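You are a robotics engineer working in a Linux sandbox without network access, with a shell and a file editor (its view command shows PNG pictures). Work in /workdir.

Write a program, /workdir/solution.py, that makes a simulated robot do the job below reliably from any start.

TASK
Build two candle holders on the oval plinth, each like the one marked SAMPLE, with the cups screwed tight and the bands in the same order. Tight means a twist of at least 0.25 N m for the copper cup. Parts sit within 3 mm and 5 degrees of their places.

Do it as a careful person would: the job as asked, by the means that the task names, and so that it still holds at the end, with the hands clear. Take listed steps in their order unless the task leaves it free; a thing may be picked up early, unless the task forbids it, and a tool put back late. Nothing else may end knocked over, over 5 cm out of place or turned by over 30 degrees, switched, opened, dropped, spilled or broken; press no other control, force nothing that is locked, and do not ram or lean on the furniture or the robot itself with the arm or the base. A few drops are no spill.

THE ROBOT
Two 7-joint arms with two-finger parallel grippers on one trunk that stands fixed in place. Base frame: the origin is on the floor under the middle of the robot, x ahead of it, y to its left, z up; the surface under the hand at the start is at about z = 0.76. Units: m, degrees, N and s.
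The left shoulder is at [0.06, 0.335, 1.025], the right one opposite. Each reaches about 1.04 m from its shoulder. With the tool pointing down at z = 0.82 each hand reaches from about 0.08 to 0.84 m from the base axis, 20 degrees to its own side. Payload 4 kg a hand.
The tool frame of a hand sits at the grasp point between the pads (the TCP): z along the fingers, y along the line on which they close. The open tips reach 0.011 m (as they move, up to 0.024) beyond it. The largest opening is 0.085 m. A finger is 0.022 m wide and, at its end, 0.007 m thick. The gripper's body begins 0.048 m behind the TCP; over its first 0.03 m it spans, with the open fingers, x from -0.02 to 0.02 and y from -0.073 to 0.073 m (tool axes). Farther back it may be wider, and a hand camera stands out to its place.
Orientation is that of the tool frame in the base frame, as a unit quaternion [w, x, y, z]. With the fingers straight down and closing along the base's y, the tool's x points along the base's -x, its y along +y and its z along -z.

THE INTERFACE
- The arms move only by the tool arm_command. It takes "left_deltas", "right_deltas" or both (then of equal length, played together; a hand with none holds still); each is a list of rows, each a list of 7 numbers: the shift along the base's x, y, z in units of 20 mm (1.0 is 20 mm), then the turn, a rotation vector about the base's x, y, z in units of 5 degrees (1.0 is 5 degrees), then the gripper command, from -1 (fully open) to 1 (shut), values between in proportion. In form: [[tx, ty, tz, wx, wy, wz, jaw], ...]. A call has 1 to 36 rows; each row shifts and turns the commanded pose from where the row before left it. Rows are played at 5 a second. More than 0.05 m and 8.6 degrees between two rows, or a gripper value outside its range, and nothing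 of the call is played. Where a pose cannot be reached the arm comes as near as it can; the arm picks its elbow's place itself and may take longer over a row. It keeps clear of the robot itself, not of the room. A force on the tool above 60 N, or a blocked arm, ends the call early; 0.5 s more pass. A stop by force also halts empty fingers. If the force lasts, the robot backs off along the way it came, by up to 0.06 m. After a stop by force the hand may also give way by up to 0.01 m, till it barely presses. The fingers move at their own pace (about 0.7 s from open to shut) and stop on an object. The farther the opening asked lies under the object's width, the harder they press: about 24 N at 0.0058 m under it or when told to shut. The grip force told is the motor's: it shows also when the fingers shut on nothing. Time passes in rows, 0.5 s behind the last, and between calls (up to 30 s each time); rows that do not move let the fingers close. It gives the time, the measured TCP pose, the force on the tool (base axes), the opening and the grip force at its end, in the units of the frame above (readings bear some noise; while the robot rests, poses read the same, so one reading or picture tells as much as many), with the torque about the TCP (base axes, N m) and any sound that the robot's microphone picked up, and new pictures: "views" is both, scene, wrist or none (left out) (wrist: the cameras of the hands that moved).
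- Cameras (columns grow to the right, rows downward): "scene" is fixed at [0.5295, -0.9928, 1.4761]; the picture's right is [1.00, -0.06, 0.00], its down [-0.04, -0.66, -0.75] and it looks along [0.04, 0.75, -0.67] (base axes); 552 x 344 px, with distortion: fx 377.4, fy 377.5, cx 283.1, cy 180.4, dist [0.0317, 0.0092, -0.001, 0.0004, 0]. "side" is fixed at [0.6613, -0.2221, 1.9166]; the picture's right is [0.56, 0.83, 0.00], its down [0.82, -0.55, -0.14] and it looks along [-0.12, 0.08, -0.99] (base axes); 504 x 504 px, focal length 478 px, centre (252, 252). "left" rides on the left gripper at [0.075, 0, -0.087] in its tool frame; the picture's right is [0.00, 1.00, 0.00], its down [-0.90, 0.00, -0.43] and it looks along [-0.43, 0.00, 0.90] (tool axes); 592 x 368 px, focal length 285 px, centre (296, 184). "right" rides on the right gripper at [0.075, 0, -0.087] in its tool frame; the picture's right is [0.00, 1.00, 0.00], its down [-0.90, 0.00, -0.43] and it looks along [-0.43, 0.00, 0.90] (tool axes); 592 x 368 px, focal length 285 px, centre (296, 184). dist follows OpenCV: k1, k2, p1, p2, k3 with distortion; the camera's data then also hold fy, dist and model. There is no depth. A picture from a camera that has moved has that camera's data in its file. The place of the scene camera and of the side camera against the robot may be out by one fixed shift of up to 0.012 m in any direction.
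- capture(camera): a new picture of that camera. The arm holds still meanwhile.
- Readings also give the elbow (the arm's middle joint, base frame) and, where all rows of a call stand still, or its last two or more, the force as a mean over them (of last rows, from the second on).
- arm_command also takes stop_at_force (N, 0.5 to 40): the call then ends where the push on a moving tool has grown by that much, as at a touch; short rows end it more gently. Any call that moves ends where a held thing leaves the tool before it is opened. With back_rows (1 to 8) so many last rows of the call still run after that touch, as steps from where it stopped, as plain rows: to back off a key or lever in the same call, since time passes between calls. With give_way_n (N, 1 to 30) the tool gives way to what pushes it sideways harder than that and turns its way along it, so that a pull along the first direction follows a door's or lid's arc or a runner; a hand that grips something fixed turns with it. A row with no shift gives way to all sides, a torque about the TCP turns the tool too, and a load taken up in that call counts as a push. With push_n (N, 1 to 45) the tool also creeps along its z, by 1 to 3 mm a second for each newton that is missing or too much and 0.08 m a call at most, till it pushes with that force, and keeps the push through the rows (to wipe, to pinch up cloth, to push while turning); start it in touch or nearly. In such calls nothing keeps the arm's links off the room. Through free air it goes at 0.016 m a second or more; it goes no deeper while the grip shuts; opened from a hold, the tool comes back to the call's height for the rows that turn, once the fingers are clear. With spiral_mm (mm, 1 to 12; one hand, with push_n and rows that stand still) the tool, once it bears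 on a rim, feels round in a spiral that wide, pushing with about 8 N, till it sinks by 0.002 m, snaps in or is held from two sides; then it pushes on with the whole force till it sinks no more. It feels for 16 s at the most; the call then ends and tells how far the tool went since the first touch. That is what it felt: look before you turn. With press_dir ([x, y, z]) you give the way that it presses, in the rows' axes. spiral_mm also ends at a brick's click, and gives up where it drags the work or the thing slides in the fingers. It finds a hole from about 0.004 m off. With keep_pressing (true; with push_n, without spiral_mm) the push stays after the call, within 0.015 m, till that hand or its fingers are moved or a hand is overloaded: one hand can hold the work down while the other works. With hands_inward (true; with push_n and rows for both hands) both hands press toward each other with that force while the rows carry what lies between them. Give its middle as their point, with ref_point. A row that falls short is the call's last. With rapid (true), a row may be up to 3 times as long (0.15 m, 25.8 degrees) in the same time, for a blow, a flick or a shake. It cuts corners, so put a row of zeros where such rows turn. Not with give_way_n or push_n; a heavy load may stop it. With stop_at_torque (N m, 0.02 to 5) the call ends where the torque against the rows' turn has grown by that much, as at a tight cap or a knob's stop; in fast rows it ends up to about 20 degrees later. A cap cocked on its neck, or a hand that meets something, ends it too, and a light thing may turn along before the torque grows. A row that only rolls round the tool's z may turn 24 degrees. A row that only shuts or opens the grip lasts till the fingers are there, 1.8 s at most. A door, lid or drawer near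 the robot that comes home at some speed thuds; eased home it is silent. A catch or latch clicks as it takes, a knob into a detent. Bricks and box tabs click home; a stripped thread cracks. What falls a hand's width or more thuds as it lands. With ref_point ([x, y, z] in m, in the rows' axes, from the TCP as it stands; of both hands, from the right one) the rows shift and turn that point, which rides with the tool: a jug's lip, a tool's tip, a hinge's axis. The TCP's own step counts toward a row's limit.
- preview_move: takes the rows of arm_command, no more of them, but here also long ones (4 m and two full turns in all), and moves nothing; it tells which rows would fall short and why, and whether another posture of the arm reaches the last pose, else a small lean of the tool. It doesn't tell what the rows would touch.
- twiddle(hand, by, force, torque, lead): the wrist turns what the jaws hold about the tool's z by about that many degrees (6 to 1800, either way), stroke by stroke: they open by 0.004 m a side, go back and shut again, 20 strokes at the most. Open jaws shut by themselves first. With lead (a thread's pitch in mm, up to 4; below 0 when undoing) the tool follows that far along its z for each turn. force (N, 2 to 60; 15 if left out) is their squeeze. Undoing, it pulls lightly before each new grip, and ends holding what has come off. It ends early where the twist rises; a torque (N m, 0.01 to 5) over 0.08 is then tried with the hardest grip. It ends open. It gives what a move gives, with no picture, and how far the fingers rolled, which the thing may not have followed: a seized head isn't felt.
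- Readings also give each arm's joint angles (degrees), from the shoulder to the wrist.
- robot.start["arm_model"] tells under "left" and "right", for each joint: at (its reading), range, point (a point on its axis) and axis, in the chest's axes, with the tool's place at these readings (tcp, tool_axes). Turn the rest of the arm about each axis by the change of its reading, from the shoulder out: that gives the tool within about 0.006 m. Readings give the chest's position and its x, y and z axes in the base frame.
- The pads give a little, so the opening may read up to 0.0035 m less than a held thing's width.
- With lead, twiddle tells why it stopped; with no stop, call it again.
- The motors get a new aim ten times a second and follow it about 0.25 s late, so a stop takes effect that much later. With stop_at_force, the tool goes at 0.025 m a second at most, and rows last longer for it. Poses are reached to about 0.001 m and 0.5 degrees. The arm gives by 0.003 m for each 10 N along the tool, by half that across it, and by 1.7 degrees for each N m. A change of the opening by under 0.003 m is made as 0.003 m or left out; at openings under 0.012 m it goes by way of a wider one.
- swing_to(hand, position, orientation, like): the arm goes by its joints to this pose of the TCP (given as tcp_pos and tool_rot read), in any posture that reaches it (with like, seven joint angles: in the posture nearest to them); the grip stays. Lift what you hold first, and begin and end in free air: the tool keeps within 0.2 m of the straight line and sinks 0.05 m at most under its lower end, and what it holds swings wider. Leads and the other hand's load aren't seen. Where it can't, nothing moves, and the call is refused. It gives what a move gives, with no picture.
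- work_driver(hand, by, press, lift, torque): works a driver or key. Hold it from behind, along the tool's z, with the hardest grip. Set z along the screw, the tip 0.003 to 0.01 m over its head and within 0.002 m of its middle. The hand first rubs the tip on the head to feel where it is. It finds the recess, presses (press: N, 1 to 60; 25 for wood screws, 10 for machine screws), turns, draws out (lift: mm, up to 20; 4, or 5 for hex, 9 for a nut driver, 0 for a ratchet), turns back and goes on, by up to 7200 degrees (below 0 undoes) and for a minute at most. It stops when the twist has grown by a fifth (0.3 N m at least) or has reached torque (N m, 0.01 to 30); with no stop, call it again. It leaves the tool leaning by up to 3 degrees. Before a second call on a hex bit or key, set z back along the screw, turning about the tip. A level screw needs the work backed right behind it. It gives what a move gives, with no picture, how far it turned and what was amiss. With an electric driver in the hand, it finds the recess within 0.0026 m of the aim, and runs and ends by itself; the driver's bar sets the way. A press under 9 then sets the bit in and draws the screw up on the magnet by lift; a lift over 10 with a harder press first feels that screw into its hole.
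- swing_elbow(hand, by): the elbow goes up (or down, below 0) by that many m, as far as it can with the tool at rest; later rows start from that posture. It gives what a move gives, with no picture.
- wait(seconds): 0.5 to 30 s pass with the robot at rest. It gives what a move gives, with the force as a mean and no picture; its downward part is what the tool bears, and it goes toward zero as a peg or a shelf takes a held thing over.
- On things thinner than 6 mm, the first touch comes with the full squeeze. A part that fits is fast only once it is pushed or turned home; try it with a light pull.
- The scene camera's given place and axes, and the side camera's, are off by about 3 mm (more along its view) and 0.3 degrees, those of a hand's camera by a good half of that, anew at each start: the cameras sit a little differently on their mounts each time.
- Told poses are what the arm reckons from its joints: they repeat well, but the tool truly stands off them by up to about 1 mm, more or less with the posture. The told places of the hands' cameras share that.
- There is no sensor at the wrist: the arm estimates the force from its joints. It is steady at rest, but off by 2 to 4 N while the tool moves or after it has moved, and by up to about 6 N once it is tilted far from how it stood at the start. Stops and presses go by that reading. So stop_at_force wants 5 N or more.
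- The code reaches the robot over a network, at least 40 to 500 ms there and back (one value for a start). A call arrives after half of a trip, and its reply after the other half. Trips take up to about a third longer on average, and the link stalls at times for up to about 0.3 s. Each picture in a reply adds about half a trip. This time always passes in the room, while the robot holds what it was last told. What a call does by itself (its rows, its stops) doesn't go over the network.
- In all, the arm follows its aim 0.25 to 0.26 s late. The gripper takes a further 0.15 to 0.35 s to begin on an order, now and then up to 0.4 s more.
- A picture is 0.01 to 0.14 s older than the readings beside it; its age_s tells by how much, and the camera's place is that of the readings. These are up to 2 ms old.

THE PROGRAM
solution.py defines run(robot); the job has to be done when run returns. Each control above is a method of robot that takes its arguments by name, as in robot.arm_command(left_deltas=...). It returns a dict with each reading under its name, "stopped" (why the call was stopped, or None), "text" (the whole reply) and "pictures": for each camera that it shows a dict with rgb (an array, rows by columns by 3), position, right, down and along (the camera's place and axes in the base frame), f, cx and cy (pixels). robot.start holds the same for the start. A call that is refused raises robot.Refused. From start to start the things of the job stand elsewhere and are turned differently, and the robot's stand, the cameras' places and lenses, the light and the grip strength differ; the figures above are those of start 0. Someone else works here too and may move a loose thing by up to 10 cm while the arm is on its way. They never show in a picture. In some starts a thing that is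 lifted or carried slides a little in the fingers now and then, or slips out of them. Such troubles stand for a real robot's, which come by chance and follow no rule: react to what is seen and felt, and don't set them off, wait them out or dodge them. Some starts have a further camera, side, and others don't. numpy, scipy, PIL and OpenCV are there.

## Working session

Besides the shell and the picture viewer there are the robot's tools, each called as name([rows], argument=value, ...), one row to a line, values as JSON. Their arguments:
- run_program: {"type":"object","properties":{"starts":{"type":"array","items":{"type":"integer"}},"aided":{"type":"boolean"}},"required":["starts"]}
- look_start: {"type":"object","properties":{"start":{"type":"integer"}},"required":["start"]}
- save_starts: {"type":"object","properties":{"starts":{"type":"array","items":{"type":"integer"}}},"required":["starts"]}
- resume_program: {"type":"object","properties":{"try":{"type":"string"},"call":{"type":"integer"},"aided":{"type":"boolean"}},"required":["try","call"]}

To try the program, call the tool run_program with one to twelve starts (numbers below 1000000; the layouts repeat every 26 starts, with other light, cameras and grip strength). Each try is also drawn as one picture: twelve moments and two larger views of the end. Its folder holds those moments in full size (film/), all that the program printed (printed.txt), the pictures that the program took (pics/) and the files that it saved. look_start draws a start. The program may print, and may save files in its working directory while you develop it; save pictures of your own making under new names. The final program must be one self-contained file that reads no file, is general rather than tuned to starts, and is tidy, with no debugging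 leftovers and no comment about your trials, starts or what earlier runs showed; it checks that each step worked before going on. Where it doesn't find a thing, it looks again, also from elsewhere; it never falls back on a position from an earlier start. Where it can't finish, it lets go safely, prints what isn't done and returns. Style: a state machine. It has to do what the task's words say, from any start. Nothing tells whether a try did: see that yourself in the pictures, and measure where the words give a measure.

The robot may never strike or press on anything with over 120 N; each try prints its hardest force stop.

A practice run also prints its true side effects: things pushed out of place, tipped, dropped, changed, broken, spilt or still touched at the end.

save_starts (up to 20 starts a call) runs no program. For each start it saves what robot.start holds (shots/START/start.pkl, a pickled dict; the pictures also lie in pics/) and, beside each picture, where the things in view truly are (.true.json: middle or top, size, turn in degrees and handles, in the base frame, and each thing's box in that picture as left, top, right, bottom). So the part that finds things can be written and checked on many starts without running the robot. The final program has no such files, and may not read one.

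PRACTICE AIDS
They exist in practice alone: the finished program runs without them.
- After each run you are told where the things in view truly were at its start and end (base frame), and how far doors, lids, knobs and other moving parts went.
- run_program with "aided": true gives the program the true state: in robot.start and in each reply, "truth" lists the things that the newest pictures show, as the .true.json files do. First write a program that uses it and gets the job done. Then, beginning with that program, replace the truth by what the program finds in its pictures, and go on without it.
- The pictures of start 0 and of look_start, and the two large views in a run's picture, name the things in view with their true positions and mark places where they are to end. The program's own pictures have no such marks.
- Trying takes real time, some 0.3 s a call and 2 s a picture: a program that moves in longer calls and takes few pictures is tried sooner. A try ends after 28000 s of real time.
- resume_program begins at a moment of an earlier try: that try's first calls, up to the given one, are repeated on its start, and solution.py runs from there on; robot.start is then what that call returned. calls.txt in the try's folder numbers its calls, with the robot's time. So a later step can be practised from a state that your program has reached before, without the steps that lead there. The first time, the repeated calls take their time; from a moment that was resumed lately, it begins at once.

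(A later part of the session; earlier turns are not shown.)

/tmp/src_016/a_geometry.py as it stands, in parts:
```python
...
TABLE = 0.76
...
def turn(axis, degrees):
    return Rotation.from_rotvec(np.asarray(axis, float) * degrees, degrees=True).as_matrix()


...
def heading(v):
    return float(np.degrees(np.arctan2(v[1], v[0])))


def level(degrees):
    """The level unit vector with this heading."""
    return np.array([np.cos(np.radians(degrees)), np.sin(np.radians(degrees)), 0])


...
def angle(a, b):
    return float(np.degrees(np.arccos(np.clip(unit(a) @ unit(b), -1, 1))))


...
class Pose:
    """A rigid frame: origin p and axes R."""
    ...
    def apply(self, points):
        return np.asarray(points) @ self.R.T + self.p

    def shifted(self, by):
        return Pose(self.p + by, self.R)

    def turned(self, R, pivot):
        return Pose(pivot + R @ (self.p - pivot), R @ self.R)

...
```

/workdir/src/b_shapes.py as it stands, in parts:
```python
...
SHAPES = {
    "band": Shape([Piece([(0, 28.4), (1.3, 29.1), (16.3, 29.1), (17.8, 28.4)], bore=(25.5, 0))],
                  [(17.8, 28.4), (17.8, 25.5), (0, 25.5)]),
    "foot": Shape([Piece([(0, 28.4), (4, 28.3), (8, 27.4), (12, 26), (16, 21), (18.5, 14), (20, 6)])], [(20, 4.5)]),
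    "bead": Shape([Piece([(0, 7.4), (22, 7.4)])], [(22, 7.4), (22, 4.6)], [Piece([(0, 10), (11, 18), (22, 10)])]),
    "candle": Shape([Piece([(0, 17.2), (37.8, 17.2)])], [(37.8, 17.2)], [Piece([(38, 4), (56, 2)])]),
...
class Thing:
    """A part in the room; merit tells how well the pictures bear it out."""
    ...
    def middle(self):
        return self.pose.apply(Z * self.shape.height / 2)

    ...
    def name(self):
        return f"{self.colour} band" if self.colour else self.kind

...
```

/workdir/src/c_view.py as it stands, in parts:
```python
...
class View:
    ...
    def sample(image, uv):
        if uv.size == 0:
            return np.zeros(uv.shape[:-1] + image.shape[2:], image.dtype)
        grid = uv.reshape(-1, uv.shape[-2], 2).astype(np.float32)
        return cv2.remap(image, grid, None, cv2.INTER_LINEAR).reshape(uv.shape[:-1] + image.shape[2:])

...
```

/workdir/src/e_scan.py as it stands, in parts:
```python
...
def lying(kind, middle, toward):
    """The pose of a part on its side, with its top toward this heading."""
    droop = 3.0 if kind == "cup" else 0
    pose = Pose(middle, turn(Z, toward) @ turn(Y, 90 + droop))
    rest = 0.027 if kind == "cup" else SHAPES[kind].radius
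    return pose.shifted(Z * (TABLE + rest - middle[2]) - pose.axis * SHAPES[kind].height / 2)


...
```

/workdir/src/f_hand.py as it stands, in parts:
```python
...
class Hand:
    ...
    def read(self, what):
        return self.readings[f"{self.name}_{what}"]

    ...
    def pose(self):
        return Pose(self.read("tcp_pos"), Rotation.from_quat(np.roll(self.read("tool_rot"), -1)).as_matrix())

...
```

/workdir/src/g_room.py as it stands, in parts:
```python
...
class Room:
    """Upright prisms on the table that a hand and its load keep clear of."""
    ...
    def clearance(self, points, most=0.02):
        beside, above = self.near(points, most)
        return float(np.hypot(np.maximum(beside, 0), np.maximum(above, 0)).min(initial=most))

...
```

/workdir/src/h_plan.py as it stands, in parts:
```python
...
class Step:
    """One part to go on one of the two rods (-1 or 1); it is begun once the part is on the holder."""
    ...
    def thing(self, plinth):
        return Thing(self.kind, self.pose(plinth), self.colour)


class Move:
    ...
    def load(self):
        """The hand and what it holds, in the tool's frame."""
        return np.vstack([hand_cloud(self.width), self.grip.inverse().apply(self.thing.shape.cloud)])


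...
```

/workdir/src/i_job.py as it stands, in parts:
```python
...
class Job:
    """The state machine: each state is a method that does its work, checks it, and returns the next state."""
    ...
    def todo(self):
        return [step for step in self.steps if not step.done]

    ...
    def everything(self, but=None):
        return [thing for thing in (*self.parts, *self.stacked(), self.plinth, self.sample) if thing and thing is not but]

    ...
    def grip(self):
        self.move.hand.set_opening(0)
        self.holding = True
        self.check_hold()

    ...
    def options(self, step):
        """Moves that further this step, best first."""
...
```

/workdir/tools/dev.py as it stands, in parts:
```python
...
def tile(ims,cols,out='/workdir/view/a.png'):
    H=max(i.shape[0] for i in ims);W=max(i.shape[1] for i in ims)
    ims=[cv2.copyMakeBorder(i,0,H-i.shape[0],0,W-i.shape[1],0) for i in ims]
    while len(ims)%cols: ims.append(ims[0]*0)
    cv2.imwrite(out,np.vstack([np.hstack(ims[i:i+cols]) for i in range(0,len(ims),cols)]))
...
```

```bash
cd /workdir && cat tools/dev.py tools/devlog.py tools/tr.py tools/mklayouts.py tools/build.py; cat /tmp/s3.py; nproc
```

```text
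import pickle,glob,json,sys,os
G={}
for f in sorted(glob.glob('/workdir/src/[a-z]_*.py')):
    exec(compile(open(f).read(),f,'exec'),globals())
np.set_printoptions(precision=4,suppress=True,linewidth=200)
def told(P): return Pose(P['position'],np.array([P['right'],P['down'],P['along']]).T)
def loadpic(path):
    P=json.load(open(path[:-4]+'.json')); P['rgb']=cv2.imread(path)[:,:,::-1].copy(); return P
def overlay(view,items,sc=4,box=None,pad=12,size=None):
    pts=[]
    for sh,pose in items:
        l,n=sh.outline(view,pose); pts.append(view.project(l))
    pts=np.vstack(pts)
    if box is None:
        if len(pts)==0: pts=np.array([[296,184.]])
        c=(pts.min(0)+pts.max(0))/2; r=(pts.max(0)-pts.min(0)).max()/2+pad; box=[c[0]-r,c[1]-r,c[0]+r,c[1]+r]
    if size: sc=size/(box[2]-box[0])
    M=np.array([[sc,0,-box[0]*sc],[0,sc,-box[1]*sc]])
    im=cv2.warpAffine(view.rgb.astype(np.uint8),M,(int(round((box[2]-box[0])*sc)),int(round((box[3]-box[1])*sc))),flags=cv2.INTER_CUBIC)[:,:,::-1].copy()
    for p in pts: cv2.circle(im,tuple(np.round((p-box[:2])*sc*16).astype(int)),16,(0,255,0),-1,cv2.LINE_AA,4)
    return im
def tile(ims,cols,out='/workdir/view/a.png'):
    H=max(i.shape[0] for i in ims);W=max(i.shape[1] for i in ims)
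    ims=[cv2.copyMakeBorder(i,0,H-i.shape[0],0,W-i.shape[1],0) for i in ims]
    while len(ims)%cols: ims.append(ims[0]*0)
    cv2.imwrite(out,np.vstack([np.hstack(ims[i:i+cols]) for i in range(0,len(ims),cols)]))
def label(im,t): cv2.putText(im,t,(3,14),0,0.45,(0,0,0),3); cv2.putText(im,t,(3,14),0,0.45,(0,255,255),1); return im
def slabs(gap):
    g=gap*500; t=tip_reach(gap)*1000
    S=[(11,[(g,t),(g+7,t),(g+7,t-37.5),(g,t-37.5)]),(7,[(g+7,t-11),(g+13,t-12),(g+14,t-38),(g+7,t-38)]),(13,[(g+2,t-38),(g+14,t-39),(g+33,t-50),(g+33,t-70),(g+2,t-48)]),(19.5,[(g+2,t-44),(g+12,t-50),(20,-80),(6,-76)])]
    return [np.array([[sx*w,sy*y,z] for y,z in pts for sx in (1,-1)])/1000 for w,pts in S for sy in (1,-1)]
def survey(s,run='012',tags=('survey',)):
    L=pickle.load(open(f'/workdir/runs/{run}_start{s}/log.pkl','rb'))
    P={n:[e['pic'] for e in L if e['hand']==n and e['tag']=='survey'] for n in ('left','right')}
    M={n:find_mount(P[n]) for n in P}
    W={n:np.median(np.vstack([p['rgb'][:220:3,::3].reshape(-1,3) for p in P[n]]),0) for n in P}
    V=[View(e['pic'],Pose(*e['pose'])*M[e['hand']],W[e['hand']]).without([Pose(*e['pose']).apply(c) for c in slabs(e['gap'])]) for e in L if e['tag'] in tags]
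    T={}
    for e in L:
        for t in e['truth'] or []: T[(t['name'],tuple(np.round(t['centre'],2)))]=t
    return V,list(T.values())
def runviews(run):
    L=pickle.load(open(f'/workdir/runs/{run}/log.pkl','rb')); V={}
    F=[f for f in glob.glob(f'/workdir/runs/{run}/pics/*.png') if ('left' in f or 'right' in f) and not os.path.basename(f).startswith('000_')]
    F.sort(key=lambda f:int(os.path.basename(f).split('_')[0]))
    C=[e['call'] for e in L if e['what']=='pic'] or [e['call'] for e in L if e['what']=='truth']
    files=dict(zip(C,F[len(F)-len(C):] if 'resum' in run else F))
    def get(call):
        if call not in V:
            e=[e for e in L if e['what']=='view' and e['call']==call][0]
            P=dict(rgb=cv2.imread(files[call])[:,:,::-1].copy(),f=e['f'],cx=e['cx'],cy=e['cy']); T=Pose(*e['tool'])
            V[call]=View(P,Pose(*e['cam']),e['white']).without([T.apply(c) for c in finger_links(e['gap'])]); V[call].tool=T; V[call].entry=e
        return V[call]
    return L,get
def fitviews(e,get): return [get(c).behind([Thing(k,Pose(p,R)) for k,p,R in e['blockers']]) for c in e['calls']]


# ================= DEV ONLY =================
import pickle as _pk, time as _time
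np.set_printoptions(precision=4,suppress=True,linewidth=200)
_LOG=[]; _CTX={'state':'','call':0,'job':None}
def _p(*a):
    with open('trace.txt','a') as f: print(*a,file=f)
class _Robot:
    def __init__(s,r): s._r=r; s.start=r.start; s.Refused=r.Refused
    def __getattr__(s,n):
        f=getattr(s._r,n)
        def g(**k):
            _CTX['call']+=1; rep=f(**k)
            h='left' if 'left_deltas' in k else 'right'
            if n=='arm_command':
                rows=k[h+'_deltas']; o={a:b for a,b in k.items() if 'deltas' not in a and b!='none'}
                _p('   #%d t=%.0f %s n=%d'%(_CTX['call'],rep['time'],h[0],len(rows)),o or '','p',rep[h+'_tcp_pos'],'F',rep[h+'_force'],'T',rep[h+'_torque'],'gap',rep[h+'_finger_gap'],'q',[round(q) for q in rep[h+'_joint angles']],(rep['stopped'] or '')[10:75],[ (a,str(b)[:150]) for a,b in rep.items() if 'sound' in a or 'reach' in a or 'heard' in a] or '')
                for P in rep.get('pictures',{}).values(): P['call']=_CTX['call']
                if rep.get('pictures'): _LOG.append(dict(what='pic',call=_CTX['call']))
                if rep.get('truth') and rep.get('pictures'): _LOG.append(dict(what='truth',call=_CTX['call'],truth=rep['truth']))
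            else: _p('   #%d'%_CTX['call'],n,rep['text'][:200] if n=='preview_move' else (k.get('hand'),rep.get(k.get('hand','')+'_joint angles'),rep['stopped']))
            return rep
        return g
_vi=View.__init__
def _vinit(s,picture,pose,white=(1,1,1)):
    _vi(s,picture,pose,white); s.call=picture.get('call'); s.white=white
View.__init__=_vinit
_hv=Hand.view
def _hview(s,shot=None):
    v=_hv(s,shot); pic,tool,gap=shot or s.shot()
    _LOG.append(dict(what='view',call=v.call,hand=s.name,state=_CTX['state'],cam=(v.pose.p,v.pose.R),tool=(tool.p,tool.R),gap=gap,white=s.white,f=pic['f'],cx=pic['cx'],cy=pic['cy'])); return v
Hand.view=_hview
_fit=fit
def fit(shape,views,pose,slack,*a,**k):
    r=_fit(shape,views,pose,slack,*a,**k)
    import sys
    fr=sys._getframe(1); who=fr.f_code.co_name; 
    if who=='verify': who=fr.f_back.f_code.co_name
    if who not in ('<listcomp>','find_parts','find_plinth','find_sample'):
        kind=[n for n,v in SHAPES.items() if v is shape][0]
        _LOG.append(dict(what='fit',who=who,kind=kind,calls=[v.call for v in views],start=(pose.p,pose.R),pose=(r[0].p,r[0].R),support=r[1],slack=slack,blockers=[(t.kind,t.pose.p,t.pose.R) for t in views[0].blockers]))
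        _p('   fit',who,kind,'p',r[0].p,'moved',np.round((r[0].p-pose.p)*1000,1),'tilt %.1f'%angle(r[0].axis,Z),'sup %.2f'%r[1])
    return r
def _wrap(name):
    f=getattr(Job,name)
    def g(self):
        _CTX['state']=name; t0=_time.process_time()
        _p('==',name,(self.step.name,self.step.rod) if self.step else '')
        try: r=f(self)
        except Exception as e: _p('!!',name,repr(e)); raise
        finally: _pk.dump(_LOG,open('log.pkl','wb'))
        if name=='survey': _p('  parts',[(t.name,np.round(t.middle[:2],3).tolist(),round(t.merit,2),'' if t.upright else 'L') for t in self.parts],'plinth',self.plinth and (self.plinth.pose.p,round(heading(self.plinth.pose.R[:,0]),1),round(self.plinth.merit,2)),'sample',self.sample and (self.sample.pose.p,round(self.sample.merit,2)))
        if name=='choose' and r in (self.pick,self.regrip):
            m=self.move; _p('  move',m.hand.name,m.thing.name,m.start.p,'->',m.end.p,'tilt %.0f'%(angle(m.grip.axis,-Z)*np.sign(m.grip.axis[0]+1e-6)),'rolls %.0f %.0f'%(m.hand.roll(m.start*m.grip),m.hand.roll(m.end*m.grip)),'cost %.2f'%m.cost,m.sweep,'cpu %.1f'%(_time.process_time()-t0))
        if STOP_AFTER and sum(s.done for s in self.steps)>=STOP_AFTER and name=='check': return self.stop
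        return r
    g.__name__=name; setattr(Job,name,g)
for _n in STATES: 
    if hasattr(Job,_n): _wrap(_n)
Job.report=lambda self: print('left:',[s.name for s in self.todo][:1],len(self.todo),'troubles',self.troubles)
def run(robot):
    Job(_Robot(robot)).run()
# tr.py run [from-call to-call] : compact trace
import sys,re
L=open(f'/workdir/runs/{sys.argv[1]}/trace.txt').read().split('\n')
a,b=(int(sys.argv[2]),int(sys.argv[3])) if len(sys.argv)>3 else (0,0)
n=0
for l in L:
    m=re.match(r'   #(\d+)',l)
    if m: n=int(m.group(1))
    if b:
        if a<=n<=b:
            l=l.replace("'press_dir': [0, 0, -1]",'').replace("'stop_at_force': 7",'F7').replace("'views': 'wrist'",'V').replace("'stop_at_torque'",'T').replace("'push_n'",'P').replace(', ',' ').replace('0.','.')
            print(re.sub(r'\s+',' ',l)[:int(sys.argv[4]) if len(sys.argv)>4 else 210])
    elif not m and not l.startswith('=='): print(n,re.sub(r'\s+',' ',l.replace('np.float64',''))[:170])
exec(open('/workdir/tools/dev.py').read()); exec(open('/workdir/tools/layouts.py').read())
OUT={}
for s in range(26):
    P=loadpic(f'/workdir/shots/{s}/pics/000_scene.png'); P['f']=P.get('f') or P.get('fx')
    if P.get('dist') is not None:
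        K=np.array([[P['f'],0,P['cx']],[0,P.get('fy',P['f']),P['cy']],[0,0,1]]); P['rgb']=cv2.undistort(P['rgb'],K,np.array(P['dist']))
    T=layout(s); v0=View(P,told(P)); uv=v0.project(lattice(0.1,15,2)+(0.62,0,0.76)); white=np.median(v0.sample(v0.rgb,uv),0)
    v=View(P,told(P),white); things=[]
    for t in T:
        n=t['name']; c=np.array(t['centre']); kind=[k for k in ('plinth','foot','bead','band','candle','cup') if k in n]
        if not kind: continue
        kind=kind[0]
        if kind=='cup' and t['tilt']>45: things.append((kind,None,c,t['yaw'],True))
        else: things.append((kind,n.split()[0] if kind=='band' else None,c,t['yaw'],False))
    ch=Chart((0.35,-0.7),(0.9,0.6),0.003)
    G=[(poses[4].apply(Z*0.0565),poses) for k,poses,r in guess_lying(ch,[v],'cup',0.027,0.05)]
    known=[t for t in things if t[0]=='cup']
    res=[]
    for m,poses in G:
        pose=search(SHAPES['cup'],[v],poses,lattice(0.012,13,2)); pose,sup=fit(SHAPES['cup'],[v],pose,(0.5,3,3,5,0,0)); res.append((pose.apply(Z*0.0565),heading(pose.axis),sup))
    ch=Chart((0.6,-0.6),(1.1,0.6),0.004)
    sc=cv2.blur(ch.colour([v],'pink',0.207)[0],(7,7))*cv2.blur(ch.colour([v],'copper',0.1)[0],(7,7))*cv2.blur(ch.colour([v],'pink',0.166)[0],(5,5))
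    smp=ch.spot(np.unravel_index(np.argmax(sc),sc.shape))
    pl=things[0][2]
    print(s,[(np.round(t[2][:2],2).tolist(),t[3],t[4]) for t in known],'|',[(np.round(m[:2],2).tolist(),round(h),round(su,2)) for m,h,su in res[:3]],'smp',np.round(smp[:2]-pl[:2],2))
    OUT[s]=(things,res,smp)
pickle.dump(OUT,open('/workdir/tools/layouts.pkl','wb'))
import sys,glob
s=''.join(open(f).read() for f in sorted(glob.glob('/workdir/src/[a-z]_*.py')))
if len(sys.argv)>1:
    stop=int(sys.argv[2]) if len(sys.argv)>2 else 0
    s+='\nSTOP_AFTER=%d\nSTATES="survey study_sample choose pick set_down line_up put_on regrip screw check inspect recover put_back reseat stop".split()\n'%stop+open('/workdir/tools/devlog.py').read()
open('/workdir/solution.py','w').write(s); compile(s,'solution.py','exec'); print(len(s.splitlines()),'lines')
exec(open('/workdir/tools/dev.py').read())
import time,collections
lo,hi=(0.33,-0.75),(0.9,0.7)
ims=[]
for s in (1,2,4,13,17,19,21,24):
    V,T=survey(s); t0=time.time()
    F=find_parts(V,lo,hi); pl=find_plinth(V,lo,hi); C=find_clutter(V,F+[pl],lo,hi)
    print(s,'time %.1f'%(time.time()-t0),dict(collections.Counter(f.name for f in F)),'plinth',pl and round(pl.merit,2),len(C))
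    print('   min merit',{k:round(min(f.merit for f in F if f.kind==k),2) for k in set(f.kind for f in F)}, 'err',round(max(min(apart(t['centre'],f.middle) for f in F+[pl]) for t in T)*1000,1))
    ch=Chart(lo,hi,0.0025); im=sum(v.sample(v.rgb*v.clear[...,None],ch.pixels(v,0.0)) for v in V)/np.maximum(sum(v.sample(v.clear,ch.pixels(v,0.0)) for v in V),1)[...,None]
    im=im[...,::-1].astype(np.uint8).copy()
    px=lambda p:(int((p[1]-lo[1])/0.0025),int((p[0]-lo[0])/0.0025))
    for c in C: cv2.circle(im,px(c),1,(255,0,0),-1)
    for r in Room(F+[pl]).prisms:
        for q in (r[:2],r[2:4]): cv2.circle(im,px(q),int(r[4]/0.0025),(0,200,0),1)
    ims.append(label(im[::-1,::-1].copy(),str(s)))
tile(ims,3)
2
```

```bash
cd /workdir && cat tools/fits.py; ls runs
```

```text
# fits.py run [who,who] [kind,kind] [size] [call range]
exec(open('/workdir/tools/dev.py').read())
ims=[]; A=sys.argv+['']*5; size=int(A[4] or 290)
for run in A[1].split(','):
    L,get=runviews(run)
    for e in L:
        if e['what']=='fit' and (not A[2] or e['who'] in A[2].split(',')) and (not A[3] or e['kind'] in A[3].split(',')):
            if A[5] and not int(A[5].split('-')[0])<=e['calls'][0]<=int(A[5].split('-')[1]): continue
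            if e['who']=='see_hold' and e['slack'][0]<1 and not A[5]: continue
            v=fitviews(e,get)[0]
            ims.append(label(overlay(v,[(SHAPES[e['kind']],Pose(*e['pose']))],size=size,pad=14),f"{run[-2:]} #{e['calls'][0]} {e['who']} {e['support']:.2f}"))
tile(ims[:36],1740//size); print(len(ims))
003_start1
004_start0
005_start0
006_start0
007_start0
008_start0
009_start0
010_start0
011_start0
012_start1
012_start13
012_start17
012_start19
012_start2
012_start21
012_start24
012_start4
013_start1
013_start13
013_start2
014_start1
014_start13
015_start13
016_start1
016_start13
016_start2
```

```bash
cd /workdir && cat > tools/plantest.py <<'E'
exec(open('/workdir/tools/dev.py').read())
import time,collections
LAY=pickle.load(open('/workdir/tools/layouts.pkl','rb'))
class R:
    start={}
    Refused=RuntimeError
def make(s,rng=None):
    things,res,smp=LAY[s]; job=Job(R); P=[]
    for kind,col,c,yaw,ly in things:
        if kind=='plinth': job.plinth=Thing(kind,Pose([*c[:2],TABLE],turn(Z,yaw))); continue
        P.append(Thing(kind,lying(kind,c,yaw) if ly else Pose([*c[:2],TABLE]),col,0.9))
    cups=[p for p in P if p.kind=='cup']
    if len(cups)<2:
        cand=[r for r in res if r[0][1]<-0.15 and r[0][0]<0.8 and r[2]>0.3 and Room(P+[job.plinth]).clearance(lying('cup',r[0],r[1]).apply(SHAPES['cup'].cloud))>0.004]
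        if cand:
            m,h,_=max(cand,key=lambda r:r[2]); P.append(Thing('cup',lying('cup',m,h+(180*rng.integers(2) if rng else 0)),None,0.9))
        else:
            r=rng or np.random.default_rng(s)
            for k in range(999):
                po=lying('cup',np.array([r.uniform(0.5,0.75),r.uniform(-0.55,-0.2),0.8]),r.uniform(0,360))
                if Room(P+[job.plinth]).clearance(po.apply(SHAPES['cup'].cloud))>0.012: break
            P.append(Thing('cup',po,None,0.9))
    job.parts=P
    d=smp-job.plinth.pose.p
    if not 0.08<d[0]<0.25 or not -0.25<d[1]<0.1: smp=job.plinth.pose.p+(0.15,-0.1,0)
    job.sample=Thing('sample',Pose([*smp[:2],TABLE+0.085]))
    order=['silver','black','pink','silver']
    cols=collections.Counter(p.colour for p in P if p.kind=='band')
    order=[c for c,n in cols.items() for _ in range((n+1)//2)][:4]
    rods = sorted((-1, 1), key=lambda rod: -job.plinth.pose.apply(X * rod)[0])
    job.steps = [Step(rod, kind) for kind in ("foot", "bead") for rod in rods]
    for rod in rods: job.steps += [Step(rod, "cup"), *(Step(rod, "band", colour, k) for k, colour in enumerate(order))]
    job.steps += [Step(rod, "candle") for rod in rods]
    job.ground = cv2.convexHull(np.float32([thing.middle[:2] for thing in (*job.parts, job.plinth)]))
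    return job
def sim(s,seed=None,verbose=False):
    rng=np.random.default_rng(seed*100+s) if seed else None
    job=make(s,rng); log=[]; n=0; tmax=0
    while job.todo and n<30:
        n+=1
        firsts = [step for k, step in enumerate(job.todo) if all(step.rod != other.rod for other in job.todo[:k])]
        for step in firsts:
            t0=time.time(); O=job.options(step); tmax=max(tmax,time.time()-t0)
            if O and rng and rng.random()<0.2:
                th=O[0].thing
                for k in range(99):
                    a=rng.uniform(0,360); po=th.pose.shifted(level(a)*rng.uniform(0.04,0.1)); po=po.turned(turn(Z,rng.uniform(-30,30)),po.p)
                    if 0.45<po.p[0]<0.8 and Room(job.everything(but=th)).clearance(po.apply(th.shape.cloud))>0.008: th.pose=po; break
                O=job.options(step)
            if O: break
        if not O:
            log.append('STUCK %s %s'%(step.name,[(np.round(p.middle[:2],2).tolist(),round(heading(p.pose.axis)) if not p.upright else 'U') for p in job.parts if p.name==step.name])); break
        m=O[0]; tilt=angle(m.grip.axis,-Z)
        if verbose or m.cost>3 or (not m.builds and m.thing.kind!='cup') or angle(m.end.axis,Z)>45: log.append('%s%s:%s t%.0f c%.1f%s'%(m.hand.name[0],'' if m.builds else '*' if angle(m.end.axis,Z)<45 else '~',m.thing.name,tilt,m.cost,' sw%d'%(m.sweep[0]-m.sweep[1]) if m.sweep else ''))
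        elif m.sweep: log.append('sw%d'%(m.sweep[0]-m.sweep[1]))
        job.parts.remove(m.thing)
        if m.builds: step.begun=step.done=True
        else:
            part=Thing(m.thing.kind,m.end,m.thing.colour,1.0)
            if not part.upright: part.pose=lying(part.kind,part.middle,heading(part.pose.axis))
            job.parts.append(part)
    print(s,'n',n,'cpu %.1f'%tmax,' | '.join(log),flush=True)
if __name__=='__main__':
    seed=int(sys.argv[1])
    for s in (map(int,sys.argv[2].split(',')) if len(sys.argv)>2 else range(26)): sim(s,seed,len(sys.argv)>3)
E
time python3 tools/plantest.py 0
```

```text
0 n 17 cpu 0.5 sw180 | sw285
1 n 18 cpu 0.3 sw285 | sw180 | STUCK candle [([0.72, -0.13], 'U')]
2 n 19 cpu 0.4 l:foot t25 c3.3 | l~:cup t110 c3.3 | sw90 | sw150 | r:pink band t35 c3.1
3 n 18 cpu 0.5 sw285 | sw285
4 n 18 cpu 0.7 sw90 | sw285
5 n 19 cpu 0.8 sw285 | r~:cup t90 c3.1 | sw285
6 n 18 cpu 0.4 l:cup t25 c3.1 sw60 | r~:cup t110 c3.3 | sw150
7 n 19 cpu 0.6 r*:foot t0 c4.1 | sw285 | sw285
8 n 17 cpu 0.3 sw285 | sw285
9 n 18 cpu 0.7 sw120 | sw285
10 n 19 cpu 0.7 sw285 | l~:cup t110 c3.5 | sw150
11 n 20 cpu 0.6 r~:cup t90 c4.3 | sw120 | l~:cup t110 c3.4 | sw285
12 n 19 cpu 0.4 l~:cup t90 c3.2 | sw150 | sw285
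13 n 18 cpu 0.5 sw285 | sw285
14 n 18 cpu 0.5 sw285 | sw285
15 n 17 cpu 0.5 sw120 | r~:cup t110 c3.4 | sw285 | STUCK black band [([0.75, -0.3], 'U')]
16 n 19 cpu 0.4 sw285 | l~:cup t110 c3.3 | sw285 | STUCK candle [([0.76, -0.16], 'U')]
17 n 19 cpu 0.5 r~:cup t110 c3.5 | sw150 | sw120
18 n 19 cpu 0.4 sw90 | r~:cup t90 c3.1 | sw285
19 n 19 cpu 0.5 sw120 | r~:cup t110 c3.5 | sw120
20 n 19 cpu 0.5 l:bead t35 c4.4 | sw285 | l~:cup t90 c3.1 | sw285
21 n 18 cpu 0.6 sw285 | sw285
22 n 19 cpu 0.4 sw180 | r~:cup t90 c3.3 | sw150
23 n 19 cpu 0.7 sw150 | r~:cup t110 c5.0 | sw285
24 n 19 cpu 0.7 r~:cup t90 c3.3 | sw285 | sw285
25 n 18 cpu 0.6 sw285 | sw285
real	1m11.394s
user	1m11.455s
sys	0m0.050s
```

```bash
cd /workdir && python3 /tmp/s3.py
```

```text
1 time 3.8 {'candle': 2, 'foot': 2, 'silver band': 4, 'cup': 2, 'pink band': 2, 'black band': 2, 'bead': 2} plinth 0.66 1172
   min merit {'foot': 0.7, 'candle': 0.8, 'band': 0.65, 'cup': 0.62, 'bead': 0.57} err 1.7
2 time 3.4 {'candle': 2, 'foot': 2, 'silver band': 4, 'pink band': 2, 'cup': 2, 'black band': 2, 'bead': 2} plinth 0.84 1320
   min merit {'foot': 0.8, 'candle': 0.81, 'band': 0.67, 'cup': 0.68, 'bead': 0.63} err 2.1
4 time 3.9 {'foot': 2, 'candle': 2, 'pink band': 2, 'silver band': 4, 'cup': 2, 'black band': 2, 'bead': 2} plinth 0.72 1564
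   min merit {'foot': 0.74, 'candle': 0.82, 'band': 0.65, 'cup': 0.67, 'bead': 0.57} err 2.5
13 time 3.3 {'foot': 2, 'candle': 2, 'silver band': 4, 'pink band': 2, 'cup': 2, 'black band': 2, 'bead': 2} plinth 0.72 886
   min merit {'foot': 0.78, 'candle': 0.82, 'band': 0.68, 'cup': 0.66, 'bead': 0.54} err 1.1
17 time 3.4 {'candle': 2, 'pink band': 2, 'foot': 2, 'silver band': 4, 'cup': 2, 'black band': 2, 'bead': 2} plinth 0.8 1327
   min merit {'foot': 0.84, 'candle': 0.91, 'band': 0.69, 'cup': 0.67, 'bead': 0.6} err 2.1
19 time 3.2 {'candle': 2, 'foot': 2, 'silver band': 4, 'pink band': 2, 'cup': 2, 'black band': 2, 'bead': 2} plinth 0.74 1477
   min merit {'foot': 0.79, 'candle': 0.82, 'band': 0.58, 'cup': 0.68, 'bead': 0.55} err 5.4
21 time 3.2 {'candle': 2, 'foot': 2, 'pink band': 2, 'silver band': 4, 'cup': 2, 'black band': 2, 'bead': 2} plinth 0.79 813
   min merit {'foot': 0.84, 'candle': 0.87, 'band': 0.72, 'cup': 0.72, 'bead': 0.56} err 2.1
24 time 3.1 {'candle': 2, 'foot': 2, 'pink band': 2, 'silver band': 4, 'cup': 2, 'bead': 2, 'black band': 2} plinth 0.75 1143
   min merit {'foot': 0.83, 'candle': 0.84, 'band': 0.65, 'cup': 0.73, 'bead': 0.66} err 1.6
```

```bash
cd /workdir && cat > /tmp/t1.py <<'E'
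import sys; sys.argv=['x']; __name__='m'
exec(open('/workdir/tools/plantest.py').read())
for s in range(26):
    j=make(s); print(s,'plinth',j.plinth.pose.p[:2],round(heading(j.plinth.pose.R[:,0])),'smp',j.sample.pose.p[:2], LAY[s][2][:2])
ims=[]
for s in (1,15,16):
    im=cv2.imread(f'/workdir/shots/{s}/pics/000_scene.png'); ims.append(im)
tile(ims,3)
E
python3 /tmp/t1.py; grep -h "parts" runs/016_start*/trace.txt | sed 's/.*plinth/plinth/' | head
```

```text
0 plinth [ 0.658 -0.176] 90 smp [ 0.792 -0.264] [ 0.792 -0.264]
1 plinth [ 0.64  -0.095] -90 smp [ 0.772 -0.116] [ 0.772 -0.116]
2 plinth [ 0.731 -0.137] -91 smp [ 0.832 -0.288] [ 0.832 -0.288]
3 plinth [ 0.59  -0.045] -90 smp [ 0.78  -0.096] [ 0.78  -0.096]
4 plinth [0.691 0.033] -179 smp [ 0.86  -0.008] [ 0.86  -0.008]
5 plinth [ 0.553 -0.099] 68 smp [ 0.8   -0.116] [ 0.8   -0.116]
6 plinth [ 0.69  -0.095] -90 smp [ 0.792 -0.196] [ 0.792 -0.196]
7 plinth [ 0.677 -0.141] -91 smp [ 0.836 -0.184] [ 0.836 -0.184]
8 plinth [0.59  0.093] 83 smp [ 0.78  -0.104] [ 0.78  -0.104]
9 plinth [ 0.671 -0.059] -98 smp [ 0.776 -0.132] [ 0.776 -0.132]
10 plinth [ 0.701 -0.13 ] -79 smp [ 0.84 -0.2 ] [ 0.84 -0.2 ]
11 plinth [ 0.626 -0.013] -1 smp [ 0.8   -0.048] [ 0.8   -0.048]
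12 plinth [ 0.661 -0.045] 81 smp [ 0.796 -0.092] [ 0.796 -0.092]
13 plinth [ 0.614 -0.059] -87 smp [ 0.776 -0.128] [ 0.776 -0.128]
14 plinth [ 0.598 -0.06 ] -92 smp [ 0.732 -0.108] [ 0.732 -0.108]
15 plinth [ 0.717 -0.144] -94 smp [ 0.812 -0.28 ] [ 0.812 -0.28 ]
16 plinth [ 0.682 -0.15 ] -88 smp [ 0.836 -0.248] [ 0.836 -0.248]
17 plinth [ 0.72  -0.143] -90 smp [ 0.824 -0.212] [ 0.824 -0.212]
18 plinth [ 0.699 -0.062] -94 smp [ 0.844 -0.184] [ 0.844 -0.184]
19 plinth [ 0.729 -0.03 ] -94 smp [ 0.836 -0.14 ] [ 0.836 -0.14 ]
20 plinth [ 0.64  -0.045] -90 smp [ 0.79  -0.145] [0.668 0.084]
21 plinth [ 0.61  -0.115] -92 smp [ 0.732 -0.132] [ 0.732 -0.132]
22 plinth [ 0.69  -0.095] -90 smp [ 0.836 -0.224] [ 0.836 -0.224]
23 plinth [ 0.665 -0.045] -95 smp [ 0.784 -0.104] [ 0.784 -0.104]
24 plinth [ 0.64  -0.045] -90 smp [ 0.79  -0.145] [ 0.616 -0.024]
25 plinth [ 0.571 -0.187] -89 smp [ 0.721 -0.287] [ 0.624 -0.016]
plinth (array([ 0.6412, -0.0951,  0.7599]), -90.4, 0.68) sample (array([ 0.8089, -0.1402,  0.8429]), 0.68)
plinth (array([ 0.6137, -0.0586,  0.7592]), -86.9, 0.76) sample (array([ 0.755 , -0.1423,  0.8433]), 0.68)
plinth (array([ 0.731 , -0.139 ,  0.7594]), 88.8, 0.83) sample (array([ 0.8547, -0.2661,  0.8443]), 0.71)
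plinth (array([ 0.7332, -0.1369,  0.7595]), 88.2, 0.68) sample (array([ 0.8547, -0.2661,  0.8443]), 0.71)
plinth (array([ 0.7333, -0.1368,  0.7599]), 88.3, 0.7) sample (array([ 0.8547, -0.2661,  0.8443]), 0.71)
plinth (array([ 0.7332, -0.1369,  0.7597]), 88.6, 0.71) sample (array([ 0.8547, -0.2661,  0.8443]), 0.71)
```

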